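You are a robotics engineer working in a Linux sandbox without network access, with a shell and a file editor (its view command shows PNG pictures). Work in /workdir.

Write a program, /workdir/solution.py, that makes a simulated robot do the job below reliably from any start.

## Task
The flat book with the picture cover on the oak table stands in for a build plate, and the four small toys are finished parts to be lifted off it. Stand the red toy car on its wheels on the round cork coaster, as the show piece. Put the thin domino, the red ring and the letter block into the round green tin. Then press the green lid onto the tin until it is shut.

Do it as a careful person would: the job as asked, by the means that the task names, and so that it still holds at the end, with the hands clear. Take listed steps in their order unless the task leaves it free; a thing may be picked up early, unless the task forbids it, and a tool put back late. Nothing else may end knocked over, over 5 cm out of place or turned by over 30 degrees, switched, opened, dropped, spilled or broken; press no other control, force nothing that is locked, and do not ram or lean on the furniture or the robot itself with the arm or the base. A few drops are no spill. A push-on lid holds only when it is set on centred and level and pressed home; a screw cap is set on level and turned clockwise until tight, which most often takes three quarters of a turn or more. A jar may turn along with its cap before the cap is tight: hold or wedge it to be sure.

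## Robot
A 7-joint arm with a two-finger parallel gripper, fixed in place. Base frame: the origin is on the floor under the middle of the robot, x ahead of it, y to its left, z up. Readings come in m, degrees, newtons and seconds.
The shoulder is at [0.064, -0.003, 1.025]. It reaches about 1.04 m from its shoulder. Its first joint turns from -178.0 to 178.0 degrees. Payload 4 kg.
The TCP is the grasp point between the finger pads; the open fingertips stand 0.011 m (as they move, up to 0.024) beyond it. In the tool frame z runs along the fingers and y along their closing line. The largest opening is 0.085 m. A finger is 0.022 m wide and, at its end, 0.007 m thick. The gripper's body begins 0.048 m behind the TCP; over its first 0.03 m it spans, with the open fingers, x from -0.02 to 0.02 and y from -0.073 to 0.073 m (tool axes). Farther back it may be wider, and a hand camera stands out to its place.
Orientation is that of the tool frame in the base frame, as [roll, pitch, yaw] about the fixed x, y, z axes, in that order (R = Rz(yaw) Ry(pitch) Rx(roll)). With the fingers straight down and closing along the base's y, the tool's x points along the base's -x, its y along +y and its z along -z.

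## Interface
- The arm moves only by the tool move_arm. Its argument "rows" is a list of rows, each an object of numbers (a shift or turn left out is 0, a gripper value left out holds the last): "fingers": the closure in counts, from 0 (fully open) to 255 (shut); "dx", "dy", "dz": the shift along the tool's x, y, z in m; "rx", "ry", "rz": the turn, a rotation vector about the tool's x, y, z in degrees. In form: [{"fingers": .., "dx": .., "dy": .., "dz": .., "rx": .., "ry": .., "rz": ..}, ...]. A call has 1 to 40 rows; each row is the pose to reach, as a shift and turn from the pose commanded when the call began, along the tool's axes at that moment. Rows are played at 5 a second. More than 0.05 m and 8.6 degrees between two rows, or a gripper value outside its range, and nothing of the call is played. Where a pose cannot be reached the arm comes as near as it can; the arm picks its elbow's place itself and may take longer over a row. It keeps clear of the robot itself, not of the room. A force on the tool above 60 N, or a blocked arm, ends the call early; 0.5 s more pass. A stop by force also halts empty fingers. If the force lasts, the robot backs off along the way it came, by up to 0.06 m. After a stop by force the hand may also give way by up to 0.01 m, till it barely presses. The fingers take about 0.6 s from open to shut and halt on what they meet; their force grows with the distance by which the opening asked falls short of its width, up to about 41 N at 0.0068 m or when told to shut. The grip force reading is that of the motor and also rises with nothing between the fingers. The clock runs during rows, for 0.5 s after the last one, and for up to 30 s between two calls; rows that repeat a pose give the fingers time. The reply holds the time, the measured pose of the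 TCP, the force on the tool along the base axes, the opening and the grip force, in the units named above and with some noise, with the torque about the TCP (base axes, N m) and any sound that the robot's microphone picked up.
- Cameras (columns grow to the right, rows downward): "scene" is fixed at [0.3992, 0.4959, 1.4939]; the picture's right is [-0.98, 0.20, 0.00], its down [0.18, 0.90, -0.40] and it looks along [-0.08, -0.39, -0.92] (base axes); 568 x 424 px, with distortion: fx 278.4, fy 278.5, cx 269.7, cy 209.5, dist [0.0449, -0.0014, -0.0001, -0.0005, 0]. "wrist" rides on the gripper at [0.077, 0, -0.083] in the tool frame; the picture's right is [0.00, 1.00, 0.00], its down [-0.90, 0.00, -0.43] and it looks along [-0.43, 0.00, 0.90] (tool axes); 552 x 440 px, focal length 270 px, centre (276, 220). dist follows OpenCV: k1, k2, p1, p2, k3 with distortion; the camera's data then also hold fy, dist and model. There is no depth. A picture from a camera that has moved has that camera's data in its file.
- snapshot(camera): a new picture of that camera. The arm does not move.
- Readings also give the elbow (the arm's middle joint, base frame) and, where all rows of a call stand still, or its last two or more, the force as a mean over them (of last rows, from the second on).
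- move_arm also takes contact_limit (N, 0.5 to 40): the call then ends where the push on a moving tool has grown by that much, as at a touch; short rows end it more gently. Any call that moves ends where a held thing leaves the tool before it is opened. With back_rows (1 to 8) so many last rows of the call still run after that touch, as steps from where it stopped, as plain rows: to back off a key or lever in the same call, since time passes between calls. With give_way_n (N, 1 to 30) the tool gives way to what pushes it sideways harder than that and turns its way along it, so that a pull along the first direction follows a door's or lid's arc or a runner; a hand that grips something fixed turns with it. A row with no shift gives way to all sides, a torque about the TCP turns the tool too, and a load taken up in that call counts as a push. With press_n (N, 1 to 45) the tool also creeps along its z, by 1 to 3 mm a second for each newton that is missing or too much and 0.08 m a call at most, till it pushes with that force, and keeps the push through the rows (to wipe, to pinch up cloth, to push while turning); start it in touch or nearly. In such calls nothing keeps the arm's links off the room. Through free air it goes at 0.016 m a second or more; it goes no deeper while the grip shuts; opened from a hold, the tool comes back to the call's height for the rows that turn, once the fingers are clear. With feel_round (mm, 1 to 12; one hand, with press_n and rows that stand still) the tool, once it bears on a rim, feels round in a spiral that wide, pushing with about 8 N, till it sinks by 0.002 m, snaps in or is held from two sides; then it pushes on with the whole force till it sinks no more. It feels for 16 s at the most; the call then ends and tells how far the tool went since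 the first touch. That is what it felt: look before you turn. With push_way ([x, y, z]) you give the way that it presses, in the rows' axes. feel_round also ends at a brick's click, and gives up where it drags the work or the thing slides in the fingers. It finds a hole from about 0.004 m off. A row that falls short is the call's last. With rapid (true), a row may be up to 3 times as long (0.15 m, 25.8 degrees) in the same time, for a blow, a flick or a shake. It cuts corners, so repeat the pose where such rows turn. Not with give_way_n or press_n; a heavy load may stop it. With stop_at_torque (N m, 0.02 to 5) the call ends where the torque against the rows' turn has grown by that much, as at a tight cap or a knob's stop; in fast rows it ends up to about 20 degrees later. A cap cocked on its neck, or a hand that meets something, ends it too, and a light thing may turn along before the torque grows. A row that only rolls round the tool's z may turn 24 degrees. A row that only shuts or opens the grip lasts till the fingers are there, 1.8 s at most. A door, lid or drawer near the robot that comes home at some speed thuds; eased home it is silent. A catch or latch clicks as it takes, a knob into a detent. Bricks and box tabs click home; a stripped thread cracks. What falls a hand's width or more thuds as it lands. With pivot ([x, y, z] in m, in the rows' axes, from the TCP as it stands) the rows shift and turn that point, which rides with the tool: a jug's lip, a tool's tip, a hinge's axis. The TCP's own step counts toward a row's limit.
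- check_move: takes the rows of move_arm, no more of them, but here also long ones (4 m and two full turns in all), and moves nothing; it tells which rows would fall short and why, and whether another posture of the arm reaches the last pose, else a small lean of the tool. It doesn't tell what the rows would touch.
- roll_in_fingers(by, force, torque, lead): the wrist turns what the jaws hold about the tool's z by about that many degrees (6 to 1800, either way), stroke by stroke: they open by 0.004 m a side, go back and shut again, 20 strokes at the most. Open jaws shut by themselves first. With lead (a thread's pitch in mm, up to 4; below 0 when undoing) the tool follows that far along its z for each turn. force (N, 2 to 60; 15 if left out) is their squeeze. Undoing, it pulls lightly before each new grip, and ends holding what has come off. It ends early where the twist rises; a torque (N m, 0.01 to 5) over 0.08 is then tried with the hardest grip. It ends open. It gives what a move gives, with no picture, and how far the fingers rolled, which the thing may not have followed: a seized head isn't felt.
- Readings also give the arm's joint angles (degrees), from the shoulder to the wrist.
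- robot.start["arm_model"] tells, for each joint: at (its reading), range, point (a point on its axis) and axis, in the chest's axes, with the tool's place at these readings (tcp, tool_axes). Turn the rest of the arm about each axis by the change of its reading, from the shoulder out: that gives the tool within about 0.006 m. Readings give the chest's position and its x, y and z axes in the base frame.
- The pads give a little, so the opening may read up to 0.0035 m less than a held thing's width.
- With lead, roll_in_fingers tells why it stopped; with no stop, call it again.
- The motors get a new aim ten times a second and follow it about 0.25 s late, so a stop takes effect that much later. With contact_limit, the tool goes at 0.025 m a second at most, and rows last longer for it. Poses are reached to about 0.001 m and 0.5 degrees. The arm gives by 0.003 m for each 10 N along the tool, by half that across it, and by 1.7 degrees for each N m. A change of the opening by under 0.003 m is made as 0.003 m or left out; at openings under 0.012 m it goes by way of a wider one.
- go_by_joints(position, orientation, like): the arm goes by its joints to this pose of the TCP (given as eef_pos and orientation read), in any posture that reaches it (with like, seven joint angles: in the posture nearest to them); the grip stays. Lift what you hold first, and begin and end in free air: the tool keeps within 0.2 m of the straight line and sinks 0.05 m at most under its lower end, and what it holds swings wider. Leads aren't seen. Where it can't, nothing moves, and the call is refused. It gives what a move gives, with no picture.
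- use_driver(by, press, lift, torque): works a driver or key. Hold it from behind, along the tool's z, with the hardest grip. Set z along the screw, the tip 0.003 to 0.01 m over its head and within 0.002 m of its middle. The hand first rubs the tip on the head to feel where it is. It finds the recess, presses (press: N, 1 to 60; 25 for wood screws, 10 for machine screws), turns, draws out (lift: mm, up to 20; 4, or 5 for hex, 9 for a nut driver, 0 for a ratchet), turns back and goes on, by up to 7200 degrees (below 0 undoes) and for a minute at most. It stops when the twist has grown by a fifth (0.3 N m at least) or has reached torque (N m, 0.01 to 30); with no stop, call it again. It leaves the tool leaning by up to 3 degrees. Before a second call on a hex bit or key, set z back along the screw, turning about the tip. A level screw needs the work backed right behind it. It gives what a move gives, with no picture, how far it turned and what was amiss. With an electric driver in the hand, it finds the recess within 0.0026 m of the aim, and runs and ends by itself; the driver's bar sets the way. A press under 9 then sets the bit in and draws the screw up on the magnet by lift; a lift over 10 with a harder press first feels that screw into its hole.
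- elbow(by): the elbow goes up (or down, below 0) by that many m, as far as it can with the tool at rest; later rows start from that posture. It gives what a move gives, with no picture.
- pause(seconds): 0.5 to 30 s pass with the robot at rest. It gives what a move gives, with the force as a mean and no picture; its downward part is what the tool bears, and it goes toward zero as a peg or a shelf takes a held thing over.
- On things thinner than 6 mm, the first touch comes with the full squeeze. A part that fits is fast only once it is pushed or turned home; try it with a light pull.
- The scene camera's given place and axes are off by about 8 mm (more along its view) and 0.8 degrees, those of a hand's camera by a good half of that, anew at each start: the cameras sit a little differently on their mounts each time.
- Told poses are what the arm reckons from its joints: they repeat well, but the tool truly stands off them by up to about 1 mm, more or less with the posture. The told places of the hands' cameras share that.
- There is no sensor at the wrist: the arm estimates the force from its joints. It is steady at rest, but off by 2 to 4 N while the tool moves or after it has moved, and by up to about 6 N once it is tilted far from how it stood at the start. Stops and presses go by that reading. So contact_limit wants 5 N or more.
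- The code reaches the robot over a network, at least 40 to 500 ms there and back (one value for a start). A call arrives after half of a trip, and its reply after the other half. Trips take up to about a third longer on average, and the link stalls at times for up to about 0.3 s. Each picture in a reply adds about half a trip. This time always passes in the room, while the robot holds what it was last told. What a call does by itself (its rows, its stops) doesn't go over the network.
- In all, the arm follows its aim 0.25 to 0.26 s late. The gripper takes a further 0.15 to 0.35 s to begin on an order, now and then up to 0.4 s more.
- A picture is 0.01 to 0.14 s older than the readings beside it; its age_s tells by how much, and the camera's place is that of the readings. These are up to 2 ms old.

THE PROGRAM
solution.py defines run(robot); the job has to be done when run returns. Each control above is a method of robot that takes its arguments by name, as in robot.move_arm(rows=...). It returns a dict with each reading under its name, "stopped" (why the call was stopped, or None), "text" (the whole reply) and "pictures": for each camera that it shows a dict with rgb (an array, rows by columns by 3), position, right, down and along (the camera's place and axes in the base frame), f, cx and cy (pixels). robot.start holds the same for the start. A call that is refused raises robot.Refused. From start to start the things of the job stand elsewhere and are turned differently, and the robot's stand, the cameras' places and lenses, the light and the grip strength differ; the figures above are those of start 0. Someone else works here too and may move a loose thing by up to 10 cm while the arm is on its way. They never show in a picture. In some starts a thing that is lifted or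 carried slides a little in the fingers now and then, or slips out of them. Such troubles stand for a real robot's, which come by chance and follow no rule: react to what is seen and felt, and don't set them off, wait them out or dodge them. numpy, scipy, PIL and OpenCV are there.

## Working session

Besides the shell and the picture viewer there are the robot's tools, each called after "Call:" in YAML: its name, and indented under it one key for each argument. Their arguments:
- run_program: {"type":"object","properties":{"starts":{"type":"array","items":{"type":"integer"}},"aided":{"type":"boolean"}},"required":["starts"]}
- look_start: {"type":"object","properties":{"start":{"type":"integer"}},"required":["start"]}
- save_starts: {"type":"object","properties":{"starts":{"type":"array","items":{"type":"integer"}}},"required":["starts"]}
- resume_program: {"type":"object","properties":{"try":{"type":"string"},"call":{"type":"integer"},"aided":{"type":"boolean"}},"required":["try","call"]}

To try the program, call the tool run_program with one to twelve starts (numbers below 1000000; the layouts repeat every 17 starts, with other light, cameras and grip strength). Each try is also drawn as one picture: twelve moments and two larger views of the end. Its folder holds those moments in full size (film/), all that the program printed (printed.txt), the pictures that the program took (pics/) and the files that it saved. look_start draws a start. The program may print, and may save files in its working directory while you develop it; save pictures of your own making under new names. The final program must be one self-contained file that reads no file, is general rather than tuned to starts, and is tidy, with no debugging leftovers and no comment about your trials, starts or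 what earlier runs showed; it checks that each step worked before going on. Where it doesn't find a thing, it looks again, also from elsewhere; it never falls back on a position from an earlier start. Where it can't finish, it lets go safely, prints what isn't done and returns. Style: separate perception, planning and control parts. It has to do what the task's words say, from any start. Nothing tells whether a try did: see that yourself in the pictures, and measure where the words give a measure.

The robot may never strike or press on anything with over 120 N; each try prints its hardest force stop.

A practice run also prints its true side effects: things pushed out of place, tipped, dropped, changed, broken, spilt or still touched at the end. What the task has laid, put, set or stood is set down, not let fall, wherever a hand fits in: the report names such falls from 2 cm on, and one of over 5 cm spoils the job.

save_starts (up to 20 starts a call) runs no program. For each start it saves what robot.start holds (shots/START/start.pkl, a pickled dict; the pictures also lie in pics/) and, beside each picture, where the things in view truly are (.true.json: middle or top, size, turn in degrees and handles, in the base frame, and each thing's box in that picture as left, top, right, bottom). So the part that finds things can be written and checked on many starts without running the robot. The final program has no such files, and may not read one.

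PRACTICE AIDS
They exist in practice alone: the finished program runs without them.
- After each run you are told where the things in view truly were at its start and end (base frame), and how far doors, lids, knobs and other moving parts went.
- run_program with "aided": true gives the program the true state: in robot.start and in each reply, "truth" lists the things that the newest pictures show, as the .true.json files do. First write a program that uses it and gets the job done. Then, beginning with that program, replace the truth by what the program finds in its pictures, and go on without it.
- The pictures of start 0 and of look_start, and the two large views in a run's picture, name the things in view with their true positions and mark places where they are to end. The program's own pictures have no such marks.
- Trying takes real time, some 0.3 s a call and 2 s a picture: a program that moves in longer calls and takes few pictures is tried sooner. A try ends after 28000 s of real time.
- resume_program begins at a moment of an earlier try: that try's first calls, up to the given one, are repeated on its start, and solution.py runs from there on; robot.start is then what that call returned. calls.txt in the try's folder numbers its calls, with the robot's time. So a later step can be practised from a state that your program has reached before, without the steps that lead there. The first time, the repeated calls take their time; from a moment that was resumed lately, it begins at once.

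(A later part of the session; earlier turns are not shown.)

```bash
cd /workdir && cat src/c_plan.py
```

```text
# ======================================================================================
# Planning
# ======================================================================================

CLUTTER_TOP = TABLE_TOP + 0.035   # flat things that lie about stay under this height
CAMERA_LEAN = 25                  # the lean of the hand at which its camera looks straight down
FINGER_HALF_WIDTH = 0.011
HAND_HANG, HAND_GIRTH = 0.025, 0.09   # how far the empty hand reaches under and round the TCP
HAND_BACK = np.vstack([circle(0.045, z, count=12) for z in (-0.08, -0.12, -0.16)]
                      + [rectangle(0.03, 0.08, -0.068) + [0.08, 0.0, 0.0]])


@dataclass(frozen=True)
class Hold:
    """How the fingers take a thing. Heights count from its foot."""
    width: float
    play: float         # by how much the fingers open wider than that
    height: float       # where the pads are to hold it
    tips: float         # how far down the shut fingertips reach
    period: float       # the turn after which it offers the same grip
    length: float = 0.0     # of the gripped sides, if it may be taken askew and swing into line
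    release: float = 0.012  # by how much the fingers open to let it go
    yaw: float = 0.0        # of the hand from the thing's length
    aside: float = 0.0      # how far to the thing's left the fingers take it


# The usual hold of each thing comes first.
HOLDS = {
    CAR: [Hold(width=0.036, play=0.034, height=0.036, tips=0.023, period=180, release=0.025)],
    DOMINO: [Hold(width=0.024, play=0.02, height=0.004, tips=0.001, period=180, length=0.022),
             *(Hold(width=0.047, play=0.02, height=0.004, tips=0.001, period=180, length=0.017,
                    yaw=90, aside=aside) for aside in (-0.006, 0.006))],
    RING: [Hold(width=0.058, play=0.02, height=0.011, tips=0.003, period=15)],
    BLOCK: [Hold(width=0.034, play=0.02, height=0.017, tips=0.008, period=90, length=0.034)],
    LID: [Hold(width=0.021, play=0.024, height=0.029, tips=LID.top + 0.003, period=15,
               release=0.025)],
}

# Each toy's usual place in the tin: its direction from the tin's middle, and its distance.
SLOTS = {DOMINO: (0, 0.045), RING: (120, 0.033), BLOCK: (240, 0.045)}


@dataclass(frozen=True, eq=False)
class Grasp:
    hold: Hold
    tool: Pose
    opening: float

    def likeness(self, other):
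        """1 where two grasps put the fingers in the same places, and less the more they differ."""
        mine, theirs = (grasp.tool.apply([(0, side * grasp.opening / 2, 0) for side in (-1, 1)])
                        for grasp in (self, other))
        gap = min(max(map(level_distance, mine, fingers)) for fingers in (theirs, theirs[::-1]))
        return 1 / (1 + gap / 0.02)


@dataclass(frozen=True, eq=False)
class Load:
    shape: Shape
    hold: Hold
    grip: Pose      # the thing's pose in the tool's frame
    origin: Pose    # the tool's pose when it took the thing


def hand_pose(position, heading, lean=0.0):
    """The tool with its fingers down, its camera toward heading and its tips swung that way."""
    return Pose(np.array(position, float), turn("z", heading) @ turn("x", 180) @ turn("y", lean))


def heading_of(tool):
    return bearing(tool.axes[:, 1]) + 90.0


def hand_clearance(grasp, obstacles):
    """The least gap between the hand and the upright cylinders round these things."""
    points = np.vstack([HAND_BACK] + [(part[:, None] + part[None]).reshape(-1, 3) / 2
                                      for part in finger_parts(grasp.opening)])
    points, least = grasp.tool.apply(points), np.inf
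    for shape, pose in obstacles.items():
        beside = np.linalg.norm((points - pose.position)[:, :2], axis=1) - shape.radius
        if shape is TIN and level_distance(grasp.tool.position, pose.position) < TIN.radius:
            beside = -beside - TIN.wall
        above = points[:, 2] - pose.position[2] - shape.height
        least = min(least, np.maximum(beside, above).min())
    return least


def route(start, goal, obstacles, hang, girth):
    """Poses that lead up, over whatever stands between, and down to the goal.

    hang and girth tell how far the hand and its load reach under and round the TCP.
    """
    if level_distance(start.position, goal.position) < 0.012 and start.angle_to(goal) < 10:
        return [goal]
    line = np.linspace(start.position, goal.position, 40)
    tops = [pose.position[2] + shape.height for shape, pose in obstacles.items()
            if min(level_distance(point, pose.position) for point in line) < shape.radius + girth]
    cruise = max(tops + [CLUTTER_TOP]) + hang + 0.018
    return [end.raised(max(0.0, cruise - end.position[2])) for end in (start, goal)] + [goal]


def is_same_place(shape, one, other):
    """Whether two sightings show a thing that has stayed where it was."""
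    period = HOLDS[shape][0].period if shape in (CAR, DOMINO, BLOCK) else 1.0
    return (level_distance(one.position, other.position) < 0.007
            and abs(wrapped(one.yaw - other.yaw, period)) < 7.0)


def stands_on_coaster(car, coaster):
    """Whether the car is level with all four wheels on the cork."""
    farthest = max(level_distance(wheel, coaster.position) for wheel in car.apply(CAR.wheels))
    rise = car.position[2] - coaster.position[2] - COASTER.height
    return farthest < COASTER.radius - 0.002 and abs(rise) < 0.008 and car.tilt < 8


def lies_in_tin(toy, tin):
    return (level_distance(toy.position, tin.position) < TIN.radius - 0.008
            and toy.position[2] < tin.position[2] + TIN.height - 0.02)


def covers(lid, tin):
    return level_distance(lid.position, tin.position) < LID.radius + TIN.radius - 0.02


def sits_on_tin(lid, tin):
    return (level_distance(lid.position, tin.position) < 0.008 and lid.tilt < 2.5
            and abs(lid.position[2] - tin.position[2] - LID.seat) < 0.005)


class Planner:
    """Chooses hand poses that this arm can reach."""

    def __init__(self, start):
        model = start["arm_model"]
        base, shoulder, elbow, wrist = (np.array(model["point"][joint]) for joint in (0, 1, 3, 5))
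        self.shoulder = at_height(base, shoulder[2]) + start["chest position"]
        self.upper_arm, self.forearm = (np.linalg.norm(elbow - end) for end in (shoulder, wrist))
        self.hand_length = np.linalg.norm(wrist - model["tcp"])
        self.camera = Pose.of_tool(start).inverse() @ Pose.of_camera(start["pictures"]["wrist"])

    def azimuth(self, point):
        return bearing(point - self.shoulder)

    def wrist(self, tool):
        return tool.position - self.hand_length * tool.axes[:, 2]

    def overreach(self, tool):
        """How much farther from the shoulder the wrist would have to be than it can."""
        span = self.upper_arm + self.forearm - 0.015
        return max(0.0, np.linalg.norm(self.wrist(tool) - self.shoulder) - span)

    def is_cramped(self, tool):
        """Whether the elbow would be folded tight, or the upper arm stand nearly upright."""
        wrist = self.wrist(tool)
        elbow = self.shoulder + self.upper_arm * turn("z", self.azimuth(wrist)) @ turn("y", 10) @ UP
        return (np.linalg.norm(wrist - elbow) < self.forearm
                or np.linalg.norm(wrist - self.shoulder) < 0.8 * self.forearm)

    def swing(self, start, goal):
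        """The turn about the vertical between two tool poses, the way that the wrist allows."""
        start, goal = (self.azimuth(tool.position)
                       + wrapped(heading_of(tool) - self.azimuth(tool.position))
                       for tool in (start, goal))
        return goal - start

    def steps(self, start, goal, pace):
        """Poses on the straight way to the goal, one for each row of the arm."""
        swing, shift = self.swing(start, goal), goal.position - start.position
        rest = Rotation.from_matrix((turn("z", swing) @ start.axes).T @ goal.axes)
        angle = abs(swing) + np.degrees(rest.magnitude())
        count = int(np.ceil(max(np.linalg.norm(shift) / pace, angle / 7.5, 1)))
        return [Pose(start.position + part * shift, turn("z", part * swing) @ start.axes
                     @ Rotation.from_rotvec(part * rest.as_rotvec()).as_matrix())
                for part in np.arange(1, count + 1) / count]

    def viewpoint(self, target, distance, swing=0.0, lean=CAMERA_LEAN):
        """The tool pose whose camera looks at a point, leaning more or less to suit the arm."""
        for _ in range(7):
            tool = hand_pose(np.zeros(3), self.azimuth(target) + swing, lean)
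            camera = tool @ self.camera
            tool = tool.shifted(target - distance * camera.axes[:, 2] - camera.position)
            if self.overreach(tool):
                lean, swing = min(lean + 5, 55), 0.7 * swing
            elif self.is_cramped(tool):
                lean = max(lean - 5, 0)
        return tool

    def resting_pose(self, toward):
        """A pose high over the table, well within reach, in the direction of a point."""
        heading = self.azimuth(toward)
        return hand_pose(self.table_point(heading, 0.48) + 0.34 * UP, heading, 10)

    def table_point(self, azimuth, distance):
        return at_height(self.shoulder + distance * level_vector(azimuth), TABLE_TOP)

    def overviews(self):
        return [self.viewpoint(self.table_point(azimuth, 0.54), 0.45, lean=29)
                for azimuth in (-20, 15, 50)]

    def calibration_views(self, target):
        return [self.viewpoint(target, 0.27, swing, lean)
                for swing, lean in ((-75, 25), (-5, 0), (70, 40))]

    def search_views(self, shape, last_seen):
        """Viewpoints over a thing's last place, then round that place, then all over the table."""
        grid = [self.table_point(azimuth, distance)
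                for azimuth in range(-30, 71, 25) for distance in (0.38, 0.66)]
        views = []
        if last_seen is not None:
            top = last_seen.position + shape.height * UP
            outward = self.azimuth(top)
            views = [self.viewpoint(top, 0.21), self.viewpoint(top, 0.27, 40, 40),
                     self.viewpoint(top, 0.27, -40, 10)]
            views += [self.viewpoint(top + 0.09 * level_vector(outward + side), 0.28)
                      for side in (180, 90, -90)]
            grid.sort(key=lambda point: level_distance(point, top))
        return views + [self.viewpoint(point + shape.height * UP, 0.31) for point in grid]

    def way_to(self, point, middle):
        """The hand's lean and swing to bring a load to a point, even if that shifts outward.

        It comes from the middle of the table, so that the load stays off the table's edge.
        """
        outward = self.azimuth(point)
        farther = point + 0.09 * level_vector(outward) + 0.07 * UP
        lean, swing = CAMERA_LEAN, np.clip(wrapped(bearing(point - middle) - outward), -45, 45)
        while lean < 50 and self.overreach(hand_pose(farther, outward + swing, lean)):
            lean, swing = lean + 5, 0.7 * swing
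        return lean, swing

    def grasp(self, shape, pose, obstacles, least_lean, heading_now, failures):
        """The best way to take a thing: in reach, clear of others, and unlike those that failed."""
        outward = self.azimuth(pose.position)
        choices = []
        for hold in HOLDS[shape]:
            first = outward if shape in (RING, LID) else pose.yaw + hold.yaw
            skews = (0, -15, 15, -30, 30) if hold.length else (0,)
            for turns, skew, extra_lean in itertools.product(
                    np.arange(0, 360, hold.period), skews, (-20, -10, 0, 5, 10, 15, 25)):
                heading, lean = first + turns + skew, least_lean + extra_lean
                if abs(wrapped(heading - outward)) > 125 or lean > 55 or 0 <= lean < least_lean:
                    continue
                opening = hold.width + hold.play + hold.length * abs(np.sin(np.radians(skew)))
                grasp = Grasp(hold, pose @ grip_on(hold, heading - pose.yaw, lean), opening)
                cost = (1000 * max(0.0, 0.005 - hand_clearance(grasp, obstacles))
                        + 3000 * self.overreach(grasp.tool.raised(0.11))
                        + 16 * sum(grasp.likeness(failure) for failure in failures)
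                        + 4 * (hold is not HOLDS[shape][0])
                        + 0.25 * (abs(skew) + abs(extra_lean))
                        + 0.02 * abs(wrapped(heading - outward))
                        + 0.01 * abs(wrapped(heading - heading_now)))
                choices.append((cost, grasp))
        return min(choices, key=lambda choice: choice[0])[1]

    def set_down_pose(self, foot, grip, swing=0.0):
        """The tool pose, facing away from the robot, that stands a held thing level on a point.

        grip is the thing's pose in the tool's frame.
        """
        yaw = self.azimuth(foot) + swing - heading_of(grip.inverse())
        return Pose.level(foot, yaw) @ grip.inverse()

    def slot_pose(self, load, tin, contents):
        """The tool pose that rests a held toy on a free place in the tin, clear of the wall.

        contents holds the poses of the toys in it, counted from the middle of its foot.
        """
        toy, hold = load.shape, load.hold
        usual, distance = SLOTS[toy]
        taken = {other: pose.shifted(tin.position) for other, pose in contents.items()}
        choices = []
        for step, flip in itertools.product(range(-180, 180, 15), (0, 180)):
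            direction = self.azimuth(tin.position) + usual + step
            foot = tin.position + distance * level_vector(direction) + TIN.floor * UP
            swing = wrapped(direction + flip - self.azimuth(foot))
            if abs(swing) > 100:
                continue
            tool = self.set_down_pose(foot, load.grip, swing)
            letting_go = Grasp(hold, tool, hold.width + hold.release)
            overlaps = [max(0.0, toy.radius + other.radius - level_distance(foot, pose.position))
                        for other, pose in taken.items()]
            cost = (1000 * max(0.0, 0.002 - hand_clearance(letting_go, taken | {TIN: tin}))
                    + 1000 * np.linalg.norm(overlaps) + 0.02 * abs(step) + 0.01 * abs(swing))
            choices.append((cost, tool))
        return min(choices, key=lambda choice: choice[0])[1]


def grip_on(hold, heading, lean):
    """The tool's pose in the frame of the thing that it holds."""
    tool = hand_pose((0.0, hold.aside, hold.height), heading, lean)
    sine, cosine = np.sin(np.radians(lean)), np.cos(np.radians(lean))
    to_tips = (hold.height - hold.tips - FINGER_HALF_WIDTH * abs(sine)) / cosine
    return tool.shifted((to_tips - fingertip_reach(hold.width)) * tool.axes[:, 2])
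```

Call:
run_program:
  starts: [102,103,104,105,106,107,108,109,110,111,112,113]
  aided: false

```text
start 102: the program ran to its end; ended at 303 s after 167 calls; force stops 0; side effects: none; picture: runs/031_start102/film.png
truly, at the start (base frame, m): toy car middle [0.43, 0.225, 0.811], turned 90.0 degrees; coaster middle [0.432, 0.455, 0.763], turned 23.0 degrees; red ring middle [0.525, 0.31, 0.786], turned 90.0 degrees; games tin middle [0.417, -0.192, 0.802], turned 161.0 degrees; letter block middle [0.525, 0.19, 0.792], turned 90.0 degrees; domino middle [0.43, 0.335, 0.779], turned 90.0 degrees; front axle of the toy car middle [0.43, 0.261, 0.791], turned to -0.0 degrees (shut 0.0, open 360.0); rear axle of the toy car middle [0.43, 0.189, 0.791], turned to -0.0 degrees (shut 0.0, open 360.0)
truly, at the end (base frame, m): toy car middle [0.432, 0.455, 0.802], turned 96.0 degrees; coaster middle [0.432, 0.455, 0.763], turned 23.0 degrees; games tin middle [0.417, -0.192, 0.802], turned 161.0 degrees; book middle [0.48, 0.26, 0.767], turned 90.0 degrees; lid middle [0.417, -0.192, 0.848], turned 59.0 degrees; teaspoon middle [0.69, -0.14, 0.767], turned 170.0 degrees; rear axle of the toy car middle [0.436, 0.42, 0.782], turned to -0.4 degrees (shut 0.0, open 360.0)
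truly, parts that move: front axle of the toy car turns from 0 (shut) to 360 (open) degrees: -0 at the start, -0 to 1.1 on the way, 0.1 at the end; rear axle of the toy car turns from 0 (shut) to 360 (open) degrees: -0 at the start, -0.4 to 0.6 on the way, -0.4 at the end; remote power key slides from 0 (shut) to 2 (open) mm: -0 at the start, -0 to -0 on the way, -0 at the end; left table drawer slides from 0 (shut) to 330 (open) mm: 0 at the start, 0 to 0 on the way, 0 at the end; kettle switch turns from 0 (shut) to 14 (open) degrees: 0 at the start, 0 to 0 on the way, 0 at the end
Setback: the thing slipped out of the fingers.
Done: the car stands on the coaster, and the toys are in the shut tin.

start 103: the program ran to its end; ended at 270 s after 142 calls; force stops 0; side effects: none; picture: runs/031_start103/film.png
truly, at the start (base frame, m): toy car middle [0.38, 0.225, 0.811], turned 90.0 degrees; coaster middle [0.463, 0.464, 0.763], turned 130.0 degrees; red ring middle [0.475, 0.31, 0.786], turned 90.0 degrees; games tin middle [0.405, -0.222, 0.802], turned -120.0 degrees; letter block middle [0.475, 0.19, 0.792], turned 90.0 degrees; domino middle [0.38, 0.335, 0.779], turned 90.0 degrees; rear axle of the toy car middle [0.38, 0.189, 0.791], turned to -0.0 degrees (shut 0.0, open 360.0); front axle of the toy car middle [0.38, 0.261, 0.791], turned to -0.0 degrees (shut 0.0, open 360.0)
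truly, at the end (base frame, m): toy car middle [0.463, 0.466, 0.802], turned 94.0 degrees; coaster middle [0.463, 0.464, 0.763], turned 130.0 degrees; games tin middle [0.406, -0.222, 0.802], turned -120.0 degrees; book middle [0.43, 0.26, 0.767], turned 90.0 degrees; teaspoon middle [0.64, -0.14, 0.767], turned 170.0 degrees; rear axle of the toy car middle [0.466, 0.43, 0.782], turned to -1.3 degrees (shut 0.0, open 360.0)
truly, parts that move: rear axle of the toy car turns from 0 (shut) to 360 (open) degrees: -0 at the start, -1.3 to 0.2 on the way, -1.3 at the end; front axle of the toy car turns from 0 (shut) to 360 (open) degrees: -0 at the start, -0 to 0.4 on the way, 0.2 at the end; kettle lid turns from 0 (shut) to 82 (open) degrees: -0 at the start, -0 to -0 on the way, -0 at the end; remote power key slides from 0 (shut) to 2 (open) mm: -0 at the start, -0 to -0 on the way, -0 at the end; remote louder key slides from 0 (shut) to 2 (open) mm: -0 at the start, -0 to -0 on the way, -0 at the end; remote channel key slides from 0 (shut) to 2 (open) mm: -0 at the start, -0 to -0 on the way, -0 at the end; remote quieter key slides from 0 (shut) to 2 (open) mm: -0 at the start, -0 to -0 on the way, -0 at the end; right table drawer slides from 0 (shut) to 330 (open) mm: 0 at the start, 0 to 0 on the way, 0 at the end
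Done: the car stands on the coaster, and the toys are in the shut tin.

start 104: the program ran to its end; ended at 717 s after 440 calls; force stops 0; side effects: rings red was dropped, not set down; red ring was let fall 6 cm into its place; picture: runs/031_start104/film.png
truly, at the start (base frame, m): toy car middle [0.48, 0.225, 0.811], turned 90.0 degrees; coaster middle [0.526, 0.604, 0.763], turned -99.0 degrees; red ring middle [0.575, 0.31, 0.786], turned 90.0 degrees; games tin middle [0.47, -0.155, 0.802], turned -29.0 degrees; letter block middle [0.575, 0.19, 0.792], turned 90.0 degrees; domino middle [0.48, 0.335, 0.779], turned 90.0 degrees
truly, at the end (base frame, m): toy car middle [0.526, 0.605, 0.802], turned 75.0 degrees; coaster middle [0.526, 0.604, 0.763], turned -99.0 degrees; red ring middle [0.576, -0.072, 0.787], turned 164.0 degrees; games tin middle [0.47, -0.155, 0.802], turned -29.0 degrees; letter block middle [0.575, 0.19, 0.792], turned 90.0 degrees; domino middle [0.513, -0.172, 0.768], turned -21.0 degrees; book middle [0.53, 0.26, 0.767], turned 90.0 degrees; lid middle [0.77, 0.06, 0.777], turned 90.0 degrees
truly, parts that move: rear axle of the toy car turns from 0 (shut) to 360 (open) degrees: -0 at the start, -0 to 9.7 on the way, 9.7 at the end; front axle of the toy car turns from 0 (shut) to 360 (open) degrees: -0 at the start, -0 to 7.6 on the way, 7.6 at the end; remote power key slides from 0 (shut) to 2 (open) mm: -0 at the start, -0 to -0 on the way, -0 at the end; right table drawer slides from 0 (shut) to 330 (open) mm: 0 at the start, 0 to 0 on the way, 0 at the end; left table drawer slides from 0 (shut) to 330 (open) mm: 0 at the start, 0 to 0 on the way, 0 at the end; remote louder key slides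 from 0 (shut) to 2 (open) mm: -0 at the start, -0 to -0 on the way, -0 at the end; remote channel key slides from 0 (shut) to 2 (open) mm: -0 at the start, -0 to -0 on the way, -0 at the end; remote quieter key slides from 0 (shut) to 2 (open) mm: -0 at the start, -0 to -0 on the way, -0 at the end
Setback: the fingers did not catch the domino.
Setback: the thing slipped out of the fingers.
Setback: the thing slipped out of the fingers.
Setback: the red ring is nowhere to be seen.
Setback: the red ring is nowhere to be seen.
Setback: the red ring is nowhere to be seen.
Setback: the red ring is nowhere to be seen.
Setback: the red ring is nowhere to be seen.
Setback: the red ring is nowhere to be seen.
Setback: the red ring is nowhere to be seen.
Setback: the red ring is nowhere to be seen.
Setback: the red ring is nowhere to be seen.
Not done: putting the red ring into the tin; putting the letter block into the tin; shutting the tin.
The red ring slipped from the fingers and lies where it fell.

start 105: the program ran to its end; ended at 292 s after 160 calls; force stops 0; side effects: none; picture: runs/031_start105/film.png
truly, at the start (base frame, m): toy car middle [0.43, 0.275, 0.811], turned 90.0 degrees; coaster middle [0.418, 0.52, 0.763], turned 57.0 degrees; red ring middle [0.525, 0.36, 0.786], turned 90.0 degrees; games tin middle [0.423, -0.11, 0.802], turned -8.0 degrees; letter block middle [0.525, 0.24, 0.792], turned 90.0 degrees; domino middle [0.43, 0.385, 0.779], turned 90.0 degrees; rear axle of the toy car middle [0.43, 0.239, 0.791], turned to -0.0 degrees (shut 0.0, open 360.0); front axle of the toy car middle [0.43, 0.311, 0.791], turned to -0.0 degrees (shut 0.0, open 360.0); book middle [0.48, 0.31, 0.767], turned 90.0 degrees
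truly, at the end (base frame, m): toy car middle [0.419, 0.52, 0.802], turned 101.0 degrees; coaster middle [0.418, 0.52, 0.763], turned 57.0 degrees; games tin middle [0.424, -0.11, 0.802], turned -8.0 degrees; lid middle [0.424, -0.11, 0.848], turned 64.0 degrees; book middle [0.48, 0.31, 0.767], turned 90.0 degrees; teaspoon middle [0.69, -0.09, 0.767], turned 170.0 degrees
truly, parts that move: rear axle of the toy car turns from 0 (shut) to 360 (open) degrees: -0 at the start, -1.3 to 1.6 on the way, 1.6 at the end; front axle of the toy car turns from 0 (shut) to 360 (open) degrees: -0 at the start, -0.5 to 0.3 on the way, -0.4 at the end; kettle lid turns from 0 (shut) to 82 (open) degrees: -0 at the start, -0 to -0 on the way, -0 at the end; remote power key slides from 0 (shut) to 2 (open) mm: -0 at the start, -0 to -0 on the way, -0 at the end; remote louder key slides from 0 (shut) to 2 (open) mm: -0 at the start, -0 to -0 on the way, -0 at the end; remote quieter key slides from 0 (shut) to 2 (open) mm: -0 at the start, -0 to -0 on the way, -0 at the end; remote channel key slides from 0 (shut) to 2 (open) mm: -0 at the start, -0 to -0 on the way, -0 at the end; remote mute key slides from 0 (shut) to 2 (open) mm: -0 at the start, -0 to -0 on the way, -0 at the end
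Setback: the fingers did not catch the domino.
Done: the car stands on the coaster, and the toys are in the shut tin.

start 106: the program ran to its end; ended at 264 s after 141 calls; force stops 0; side effects: none; picture: runs/031_start106/film.png
truly, at the start (base frame, m): toy car middle [0.43, 0.175, 0.811], turned 90.0 degrees; coaster middle [0.369, 0.448, 0.763], turned -171.0 degrees; red ring middle [0.525, 0.26, 0.786], turned 90.0 degrees; games tin middle [0.407, -0.068, 0.802], turned 105.0 degrees; letter block middle [0.525, 0.14, 0.792], turned 90.0 degrees; domino middle [0.43, 0.285, 0.779], turned 90.0 degrees; rear axle of the toy car middle [0.43, 0.139, 0.791], turned to -0.0 degrees (shut 0.0, open 360.0); front axle of the toy car middle [0.43, 0.211, 0.791], turned to -0.0 degrees (shut 0.0, open 360.0); book middle [0.48, 0.21, 0.767], turned 90.0 degrees
truly, at the end (base frame, m): toy car middle [0.369, 0.449, 0.802], turned 100.0 degrees; coaster middle [0.369, 0.448, 0.763], turned -171.0 degrees; games tin middle [0.408, -0.068, 0.802], turned 105.0 degrees; book middle [0.48, 0.21, 0.767], turned 90.0 degrees; lid middle [0.408, -0.068, 0.848], turned 78.0 degrees
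truly, parts that move: rear axle of the toy car turns from 0 (shut) to 360 (open) degrees: -0 at the start, -0.7 to 0.4 on the way, -0.5 at the end; front axle of the toy car turns from 0 (shut) to 360 (open) degrees: -0 at the start, -0 to 1.7 on the way, 1.7 at the end; remote power key slides from 0 (shut) to 2 (open) mm: -0 at the start, -0 to -0 on the way, -0 at the end; remote louder key slides from 0 (shut) to 2 (open) mm: -0 at the start, -0 to -0 on the way, -0 at the end; remote quieter key slides from 0 (shut) to 2 (open) mm: -0 at the start, -0 to -0 on the way, -0 at the end; remote channel key slides from 0 (shut) to 2 (open) mm: -0 at the start, -0 to -0 on the way, -0 at the end; left table drawer slides from 0 (shut) to 330 (open) mm: 0 at the start, 0 to 0 on the way, 0 at the end; remote mute key slides from 0 (shut) to 2 (open) mm: -0 at the start, -0 to -0 on the way, -0 at the end
Done: the car stands on the coaster, and the toys are in the shut tin.

start 107: the program ran to its end; ended at 280 s after 160 calls; force stops 0; side effects: none; picture: runs/031_start107/film.png
truly, at the start (base frame, m): toy car middle [0.48, 0.225, 0.811], turned 90.0 degrees; coaster middle [0.72, 0.473, 0.763], turned -113.0 degrees; red ring middle [0.575, 0.31, 0.786], turned 90.0 degrees; games tin middle [0.497, -0.116, 0.802], turned -125.0 degrees; letter block middle [0.575, 0.19, 0.792], turned 90.0 degrees; domino middle [0.48, 0.335, 0.779], turned 90.0 degrees; rear axle of the toy car middle [0.48, 0.189, 0.791], turned to -0.0 degrees (shut 0.0, open 360.0); teaspoon middle [0.74, -0.14, 0.767], turned 170.0 degrees; front axle of the toy car middle [0.48, 0.261, 0.791], turned to -0.0 degrees (shut 0.0, open 360.0); right table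 drawer middle [0.56, -0.1, 0.65], slid to 0.0 (shut 0.0, open 0.33); mug middle [0.75, -0.26, 0.807], turned -120.0 degrees; lid middle [0.77, 0.06, 0.777], turned 90.0 degrees; book middle [0.53, 0.26, 0.767], turned 90.0 degrees
truly, at the end (base frame, m): toy car middle [0.722, 0.474, 0.802], turned 51.0 degrees; coaster middle [0.72, 0.473, 0.763], turned -113.0 degrees; games tin middle [0.498, -0.116, 0.802], turned -125.0 degrees; book middle [0.53, 0.26, 0.767], turned 90.0 degrees; lid middle [0.498, -0.116, 0.848], turned 70.0 degrees
truly, parts that move: rear axle of the toy car turns from 0 (shut) to 360 (open) degrees: -0 at the start, -0 to 8.9 on the way, 8.9 at the end; front axle of the toy car turns from 0 (shut) to 360 (open) degrees: -0 at the start, -0 to 9.7 on the way, 9.7 at the end; right table drawer slides from 0 (shut) to 330 (open) mm: 0 at the start, 0 to 0 on the way, 0 at the end; remote power key slides from 0 (shut) to 2 (open) mm: -0 at the start, -0 to -0 on the way, -0 at the end; left table drawer slides from 0 (shut) to 330 (open) mm: 0 at the start, 0 to 0 on the way, 0 at the end; remote louder key slides from 0 (shut) to 2 (open) mm: -0 at the start, -0 to -0 on the way, -0 at the end; remote quieter key slides from 0 (shut) to 2 (open) mm: -0 at the start, -0 to -0 on the way, -0 at the end; remote channel key slides from 0 (shut) to 2 (open) mm: -0 at the start, -0 to -0 on the way, -0 at the end
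Setback: the thing slipped out of the fingers.
Done: the car stands on the coaster, and the toys are in the shut tin.

start 108: the program ran to its end; ended at 374 s after 190 calls; force stops 0; side effects: none; picture: runs/031_start108/film.png
truly, at the start (base frame, m): toy car middle [0.38, 0.275, 0.811], turned 90.0 degrees; coaster middle [0.332, 0.639, 0.763], turned -112.0 degrees; red ring middle [0.475, 0.36, 0.786], turned 90.0 degrees; games tin middle [0.362, -0.132, 0.802], turned -102.0 degrees; letter block middle [0.475, 0.24, 0.792], turned 90.0 degrees; domino middle [0.38, 0.385, 0.779], turned 90.0 degrees; front axle of the toy car middle [0.38, 0.311, 0.791], turned to -0.0 degrees (shut 0.0, open 360.0); rear axle of the toy car middle [0.38, 0.239, 0.791], turned to -0.0 degrees (shut 0.0, open 360.0); book middle [0.43, 0.31, 0.767], turned 90.0 degrees
truly, at the end (base frame, m): toy car middle [0.332, 0.639, 0.802], turned 107.0 degrees; coaster middle [0.332, 0.639, 0.763], turned -112.0 degrees; games tin middle [0.363, -0.132, 0.802], turned -102.0 degrees; book middle [0.43, 0.31, 0.767], turned 90.0 degrees; teaspoon middle [0.64, -0.09, 0.767], turned 170.0 degrees; lid middle [0.363, -0.132, 0.848], turned 56.0 degrees; tumbler middle [0.87, 0.07, 0.806], turned -90.0 degrees
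truly, parts that move: front axle of the toy car turns from 0 (shut) to 360 (open) degrees: -0 at the start, -0 to 0.7 on the way, 0.1 at the end; rear axle of the toy car turns from 0 (shut) to 360 (open) degrees: -0 at the start, -1.2 to 0.1 on the way, -1.2 at the end; kettle switch turns from 0 (shut) to 14 (open) degrees: 0 at the start, 0 to 0 on the way, 0 at the end; remote power key slides from 0 (shut) to 2 (open) mm: -0 at the start, -0 to -0 on the way, -0 at the end; right table drawer slides from 0 (shut) to 330 (open) mm: 0 at the start, 0 to 0 on the way, 0 at the end; left table drawer slides from 0 (shut) to 330 (open) mm: 0 at the start, 0 to 0 on the way, 0 at the end
Setback: the thing slipped out of the fingers.
Setback: the thing slipped out of the fingers.
Done: the car stands on the coaster, and the toys are in the shut tin.

start 109: the program ran to its end; ended at 267 s after 139 calls; force stops 0; side effects: none; picture: runs/031_start109/film.png
truly, at the start (base frame, m): toy car middle [0.38, 0.225, 0.811], turned 90.0 degrees; coaster middle [0.328, 0.5, 0.763], turned -119.0 degrees; red ring middle [0.475, 0.31, 0.786], turned 90.0 degrees; games tin middle [0.438, -0.19, 0.802], turned -170.0 degrees; letter block middle [0.475, 0.19, 0.792], turned 90.0 degrees; domino middle [0.38, 0.335, 0.779], turned 90.0 degrees; rear axle of the toy car middle [0.38, 0.189, 0.791], turned to -0.0 degrees (shut 0.0, open 360.0); front axle of the toy car middle [0.38, 0.261, 0.791], turned to -0.0 degrees (shut 0.0, open 360.0); book middle [0.43, 0.26, 0.767], turned 90.0 degrees; lid middle [0.67, 0.06, 0.777], turned 90.0 degrees
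truly, at the end (base frame, m): toy car middle [0.327, 0.502, 0.802], turned 107.0 degrees; coaster middle [0.328, 0.5, 0.763], turned -119.0 degrees; games tin middle [0.439, -0.19, 0.802], turned -171.0 degrees; book middle [0.43, 0.26, 0.767], turned 90.0 degrees; lid middle [0.439, -0.19, 0.848], turned 58.0 degrees; teaspoon middle [0.64, -0.14, 0.767], turned 170.0 degrees
truly, parts that move: rear axle of the toy car turns from 0 (shut) to 360 (open) degrees: -0 at the start, -0 to 9 on the way, 9 at the end; front axle of the toy car turns from 0 (shut) to 360 (open) degrees: -0 at the start, -0 to 9.1 on the way, 9.1 at the end; kettle lid turns from 0 (shut) to 82 (open) degrees: -0 at the start, -0 to -0 on the way, -0 at the end; remote power key slides from 0 (shut) to 2 (open) mm: -0 at the start, -0 to -0 on the way, -0 at the end; remote louder key slides from 0 (shut) to 2 (open) mm: -0 at the start, -0 to -0 on the way, -0 at the end; remote channel key slides from 0 (shut) to 2 (open) mm: -0 at the start, -0 to -0 on the way, -0 at the end; right table drawer slides from 0 (shut) to 330 (open) mm: 0 at the start, 0 to 0 on the way, 0 at the end; left table drawer slides from 0 (shut) to 330 (open) mm: 0 at the start, 0 to 0 on the way, 0 at the end
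Done: the car stands on the coaster, and the toys are in the shut tin.

start 110: the program ran to its end; ended at 341 s after 179 calls; force stops 0; side effects: none; picture: runs/031_start110/film.png
truly, at the start (base frame, m): toy car middle [0.43, 0.225, 0.811], turned 90.0 degrees; coaster middle [0.535, 0.717, 0.763], turned -177.0 degrees; red ring middle [0.525, 0.31, 0.786], turned 90.0 degrees; games tin middle [0.447, -0.143, 0.802], turned -18.0 degrees; letter block middle [0.525, 0.19, 0.792], turned 90.0 degrees; domino middle [0.43, 0.335, 0.779], turned 90.0 degrees; rear axle of the toy car middle [0.43, 0.189, 0.791], turned to -0.0 degrees (shut 0.0, open 360.0); front axle of the toy car middle [0.43, 0.261, 0.791], turned to -0.0 degrees (shut 0.0, open 360.0); book middle [0.48, 0.26, 0.767], turned 90.0 degrees
truly, at the end (base frame, m): toy car middle [0.534, 0.717, 0.802], turned 63.0 degrees; coaster middle [0.535, 0.717, 0.763], turned -177.0 degrees; games tin middle [0.449, -0.144, 0.802], turned -18.0 degrees; book middle [0.48, 0.26, 0.767], turned 90.0 degrees; lid middle [0.449, -0.144, 0.848], turned 65.0 degrees; teaspoon middle [0.69, -0.14, 0.767], turned 170.0 degrees
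truly, parts that move: rear axle of the toy car turns from 0 (shut) to 360 (open) degrees: -0 at the start, -18.7 to 0.6 on the way, -18.7 at the end; front axle of the toy car turns from 0 (shut) to 360 (open) degrees: -0 at the start, -10 to 0.6 on the way, -9.2 at the end; remote power key slides from 0 (shut) to 2 (open) mm: -0 at the start, -0 to -0 on the way, -0 at the end; right table drawer slides from 0 (shut) to 330 (open) mm: 0 at the start, 0 to 0 on the way, 0 at the end; remote louder key slides from 0 (shut) to 2 (open) mm: -0 at the start, -0 to -0 on the way, -0 at the end; left table drawer slides from 0 (shut) to 330 (open) mm: 0 at the start, 0 to 0 on the way, 0 at the end; remote channel key slides from 0 (shut) to 2 (open) mm: -0 at the start, -0 to -0 on the way, -0 at the end; remote mute key slides from 0 (shut) to 2 (open) mm: -0 at the start, -0 to -0 on the way, -0 at the end
Setback: something is in the way over the coaster.
Done: the car stands on the coaster, and the toys are in the shut tin.

start 111: the program ran to its end; ended at 299 s after 159 calls; force stops 0; side effects: none; picture: runs/031_start111/film.png
truly, at the start (base frame, m): toy car middle [0.43, 0.225, 0.811], turned 90.0 degrees; coaster middle [0.549, 0.539, 0.763], turned -168.0 degrees; red ring middle [0.525, 0.31, 0.786], turned 90.0 degrees; games tin middle [0.424, -0.117, 0.802], turned -120.0 degrees; letter block middle [0.525, 0.19, 0.792], turned 90.0 degrees; domino middle [0.43, 0.335, 0.779], turned 90.0 degrees
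truly, at the end (base frame, m): toy car middle [0.549, 0.537, 0.802], turned 79.0 degrees; coaster middle [0.549, 0.539, 0.763], turned -168.0 degrees; games tin middle [0.424, -0.117, 0.802], turned -120.0 degrees; book middle [0.48, 0.26, 0.767], turned 90.0 degrees; lid middle [0.424, -0.117, 0.848], turned 67.0 degrees; teaspoon middle [0.69, -0.14, 0.767], turned 170.0 degrees
truly, parts that move: rear axle of the toy car turns from 0 (shut) to 360 (open) degrees: -0 at the start, -10.7 to -0 on the way, -10.7 at the end; front axle of the toy car turns from 0 (shut) to 360 (open) degrees: -0 at the start, -8 to -0 on the way, -8 at the end; remote power key slides from 0 (shut) to 2 (open) mm: -0 at the start, -0 to -0 on the way, -0 at the end; remote louder key slides from 0 (shut) to 2 (open) mm: -0 at the start, -0 to -0 on the way, -0 at the end; right table drawer slides from 0 (shut) to 330 (open) mm: 0 at the start, 0 to 0 on the way, 0 at the end; left table drawer slides from 0 (shut) to 330 (open) mm: 0 at the start, 0 to 0 on the way, 0 at the end; remote channel key slides from 0 (shut) to 2 (open) mm: -0 at the start, -0 to -0 on the way, -0 at the end; remote quieter key slides from 0 (shut) to 2 (open) mm: -0 at the start, -0 to -0 on the way, -0 at the end
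Done: the car stands on the coaster, and the toys are in the shut tin.

start 112: the program ran to its end; ended at 326 s after 177 calls; force stops 0; side effects: none; picture: runs/031_start112/film.png
truly, at the start (base frame, m): toy car middle [0.38, 0.225, 0.811], turned 90.0 degrees; coaster middle [0.461, 0.71, 0.763], turned 156.0 degrees; red ring middle [0.475, 0.31, 0.786], turned 90.0 degrees; games tin middle [0.434, 0.025, 0.802], turned 1.0 degrees; letter block middle [0.475, 0.19, 0.792], turned 90.0 degrees; domino middle [0.38, 0.335, 0.779], turned 90.0 degrees; rear axle of the toy car middle [0.38, 0.189, 0.791], turned to -0.0 degrees (shut 0.0, open 360.0)
truly, at the end (base frame, m): toy car middle [0.46, 0.71, 0.802], turned 73.0 degrees; coaster middle [0.461, 0.71, 0.763], turned 156.0 degrees; games tin middle [0.435, 0.026, 0.802], turned 1.0 degrees; lid middle [0.435, 0.026, 0.848], turned 90.0 degrees; book middle [0.43, 0.26, 0.767], turned 90.0 degrees; teaspoon middle [0.64, -0.14, 0.767], turned 170.0 degrees
truly, parts that move: rear axle of the toy car turns from 0 (shut) to 360 (open) degrees: -0 at the start, -11.8 to 0.5 on the way, -9.8 at the end; kettle lid turns from 0 (shut) to 82 (open) degrees: -0 at the start, -0 to -0 on the way, -0 at the end; front axle of the toy car turns from 0 (shut) to 360 (open) degrees: -0 at the start, -8.6 to 0.5 on the way, -8.6 at the end; remote power key slides from 0 (shut) to 2 (open) mm: -0 at the start, -0 to -0 on the way, -0 at the end; remote louder key slides from 0 (shut) to 2 (open) mm: -0 at the start, -0 to -0 on the way, -0 at the end; remote channel key slides from 0 (shut) to 2 (open) mm: -0 at the start, -0 to -0 on the way, -0 at the end; right table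 drawer slides from 0 (shut) to 330 (open) mm: 0 at the start, 0 to 0 on the way, 0 at the end; left table drawer slides from 0 (shut) to 330 (open) mm: 0 at the start, 0 to 0 on the way, 0 at the end
Setback: something is in the way over the coaster.
Done: the car stands on the coaster, and the toys are in the shut tin.

start 113: the program ran to its end; ended at 307 s after 143 calls; force stops 0; side effects: none; picture: runs/031_start113/film.png
truly, at the start (base frame, m): toy car middle [0.48, 0.225, 0.811], turned 90.0 degrees; coaster middle [0.507, 0.603, 0.763], turned -169.0 degrees; red ring middle [0.575, 0.31, 0.786], turned 90.0 degrees; games tin middle [0.493, -0.058, 0.802], turned -155.0 degrees; letter block middle [0.575, 0.19, 0.792], turned 90.0 degrees; domino middle [0.48, 0.335, 0.779], turned 90.0 degrees; rear axle of the toy car middle [0.48, 0.189, 0.791], turned to -0.0 degrees (shut 0.0, open 360.0); front axle of the toy car middle [0.48, 0.261, 0.791], turned to -0.0 degrees (shut 0.0, open 360.0); book middle [0.53, 0.26, 0.767], turned 90.0 degrees
truly, at the end (base frame, m): toy car middle [0.507, 0.604, 0.802], turned 85.0 degrees; coaster middle [0.507, 0.603, 0.763], turned -169.0 degrees; games tin middle [0.494, -0.058, 0.802], turned -155.0 degrees; lid middle [0.494, -0.058, 0.848], turned 80.0 degrees; book middle [0.53, 0.26, 0.767], turned 90.0 degrees
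truly, parts that move: rear axle of the toy car turns from 0 (shut) to 360 (open) degrees: -0 at the start, -0 to 1.8 on the way, 0.2 at the end; front axle of the toy car turns from 0 (shut) to 360 (open) degrees: -0 at the start, -0 to 0.8 on the way, 0.8 at the end; remote power key slides from 0 (shut) to 2 (open) mm: -0 at the start, -0 to -0 on the way, -0 at the end; right table drawer slides from 0 (shut) to 330 (open) mm: 0 at the start, 0 to 0 on the way, 0 at the end; left table drawer slides from 0 (shut) to 330 (open) mm: 0 at the start, 0 to 0 on the way, 0 at the end; remote louder key slides from 0 (shut) to 2 (open) mm: -0 at the start, -0 to -0 on the way, -0 at the end; remote channel key slides from 0 (shut) to 2 (open) mm: -0 at the start, -0 to -0 on the way, -0 at the end; remote quieter key slides from 0 (shut) to 2 (open) mm: -0 at the start, -0 to -0 on the way, -0 at the end
Done: the car stands on the coaster, and the toys are in the shut tin.
```

```bash
cd /workdir && ls runs/031_start104 runs/031_start104/film && ls runs/031_start104/pics | wc -l && cat runs/031_start104/printed.txt && head -200 runs/031_start104/calls.txt | cut -c1-200
```

```text
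runs/031_start104:
calls.txt
film
film.png
pics
printed.txt
solution.py

runs/031_start104/film:
00_0s.png
01_26s.png
02_74s.png
03_99s.png
04_132s.png
05_166s.png
06_232s.png
07_294s.png
08_365s.png
09_459s.png
10_631s.png
11_717s.png
356
Setback: the fingers did not catch the domino.
Setback: the thing slipped out of the fingers.
Setback: the thing slipped out of the fingers.
Setback: the red ring is nowhere to be seen.
Setback: the red ring is nowhere to be seen.
Setback: the red ring is nowhere to be seen.
Setback: the red ring is nowhere to be seen.
Setback: the red ring is nowhere to be seen.
Setback: the red ring is nowhere to be seen.
Setback: the red ring is nowhere to be seen.
Setback: the red ring is nowhere to be seen.
Setback: the red ring is nowhere to be seen.
Not done: putting the red ring into the tin; putting the letter block into the tin; shutting the tin.
The red ring slipped from the fingers and lies where it fell.
1 7.9 s go_by_joints
2 8.0 s snapshot
3 10.5 s move_arm
4 10.6 s snapshot
5 13.0 s move_arm
6 13.1 s snapshot
7 18.8 s move_arm
8 18.8 s snapshot
9 22.2 s move_arm
10 22.3 s snapshot
11 26.3 s move_arm
12 28.1 s move_arm
13 32.9 s go_by_joints
14 36.7 s move_arm
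15 36.8 s snapshot
16 46.9 s move_arm
17 46.9 s snapshot
18 50.6 s move_arm
19 51.6 s move_arm
20 51.7 s snapshot
21 53.8 s move_arm
22 54.7 s move_arm
23 57.3 s move_arm
24 59.3 s move_arm
25 59.4 s snapshot
26 61.7 s move_arm
27 63.3 s move_arm
28 64.2 s move_arm
29 67.6 s move_arm
30 68.6 s move_arm
31 68.7 s snapshot
32 71.0 s move_arm
33 72.0 s move_arm
34 72.0 s snapshot
35 73.5 s move_arm
36 77.6 s move_arm
37 79.0 s move_arm
38 80.4 s move_arm
39 81.8 s move_arm
40 83.5 s move_arm
41 83.6 s snapshot
42 86.5 s move_arm
43 86.6 s snapshot
44 90.7 s move_arm
45 90.7 s snapshot
46 92.9 s move_arm
47 93.9 s move_arm
48 96.7 s move_arm
49 99.5 s move_arm
50 100.5 s move_arm
51 100.5 s snapshot
52 103.1 s move_arm
53 104.5 s move_arm
54 106.2 s move_arm
55 108.3 s move_arm
56 111.3 s move_arm
57 111.4 s snapshot
58 115.3 s move_arm
59 115.4 s snapshot
60 121.3 s move_arm
61 121.4 s snapshot
62 124.6 s move_arm
63 125.6 s move_arm
64 125.6 s snapshot
65 130.0 s move_arm
66 130.1 s snapshot
67 132.1 s move_arm
68 134.9 s move_arm
69 137.9 s move_arm
70 138.8 s move_arm
71 138.9 s snapshot
72 140.7 s move_arm
73 142.3 s move_arm
74 143.7 s move_arm
75 148.4 s move_arm
76 148.5 s snapshot
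77 150.3 s move_arm
78 152.1 s move_arm
79 156.4 s move_arm
80 157.6 s move_arm
81 159.4 s move_arm
82 160.9 s move_arm
83 162.6 s move_arm
84 163.5 s move_arm
85 163.6 s snapshot
86 166.1 s move_arm
87 168.5 s move_arm
88 170.3 s move_arm
89 175.7 s go_by_joints
90 178.9 s move_arm
91 179.0 s snapshot
92 184.4 s move_arm
93 184.5 s snapshot
94 186.2 s move_arm
95 186.3 s snapshot
96 187.7 s move_arm
97 188.7 s move_arm
98 191.4 s move_arm
99 193.2 s move_arm
100 193.3 s snapshot
101 195.5 s move_arm
102 197.1 s move_arm
103 198.4 s move_arm
104 200.1 s move_arm
105 201.1 s move_arm
106 202.8 s move_arm
107 204.8 s move_arm
108 204.9 s snapshot
109 207.9 s move_arm
110 208.0 s snapshot
111 211.0 s move_arm
112 211.1 s snapshot
113 213.7 s move_arm
114 213.7 s snapshot
115 215.1 s move_arm
116 216.1 s move_arm
117 218.6 s move_arm
118 220.6 s move_arm
119 220.7 s snapshot
120 222.9 s move_arm
121 224.4 s move_arm
122 225.8 s move_arm
123 229.7 s move_arm
124 230.7 s move_arm
125 232.3 s move_arm
126 235.3 s move_arm
127 235.3 s snapshot
128 238.3 s move_arm
129 238.4 s snapshot
130 243.0 s move_arm
131 243.1 s snapshot
132 245.4 s move_arm
133 245.5 s snapshot
134 247.2 s move_arm
135 247.3 s snapshot
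136 249.2 s move_arm
137 249.3 s snapshot
138 251.1 s move_arm
139 251.2 s snapshot
140 253.1 s move_arm
141 253.1 s snapshot
142 255.9 s move_arm
143 256.0 s snapshot
144 258.5 s move_arm
145 258.6 s snapshot
146 260.9 s move_arm
147 261.0 s snapshot
148 265.5 s move_arm
149 265.6 s snapshot
150 268.8 s move_arm
151 268.9 s snapshot
152 270.8 s move_arm
153 270.8 s snapshot
154 274.1 s move_arm
155 274.2 s snapshot
156 277.6 s move_arm
157 277.6 s snapshot
158 278.9 s move_arm
159 283.3 s move_arm
160 283.4 s snapshot
161 286.3 s move_arm
162 287.8 s move_arm
163 294.1 s go_by_joints
164 297.4 s move_arm
165 297.5 s snapshot
166 302.1 s move_arm
167 302.2 s snapshot
168 304.5 s move_arm
169 304.6 s snapshot
170 306.3 s move_arm
171 306.4 s snapshot
172 308.4 s move_arm
173 308.5 s snapshot
174 310.3 s move_arm
175 310.4 s snapshot
176 312.4 s move_arm
177 312.5 s snapshot
178 315.2 s move_arm
179 315.3 s snapshot
180 318.0 s move_arm
181 318.1 s snapshot
182 320.4 s move_arm
183 320.5 s snapshot
184 324.2 s move_arm
185 324.3 s snapshot
186 326.8 s move_arm
187 326.9 s snapshot
188 328.8 s move_arm
189 328.8 s snapshot
190 332.1 s move_arm
191 332.1 s snapshot
192 334.7 s move_arm
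193 334.8 s snapshot
194 336.1 s move_arm
195 340.4 s move_arm
196 340.5 s snapshot
197 343.5 s move_arm
198 345.1 s move_arm
199 350.6 s go_by_joints
200 353.9 s move_arm
```

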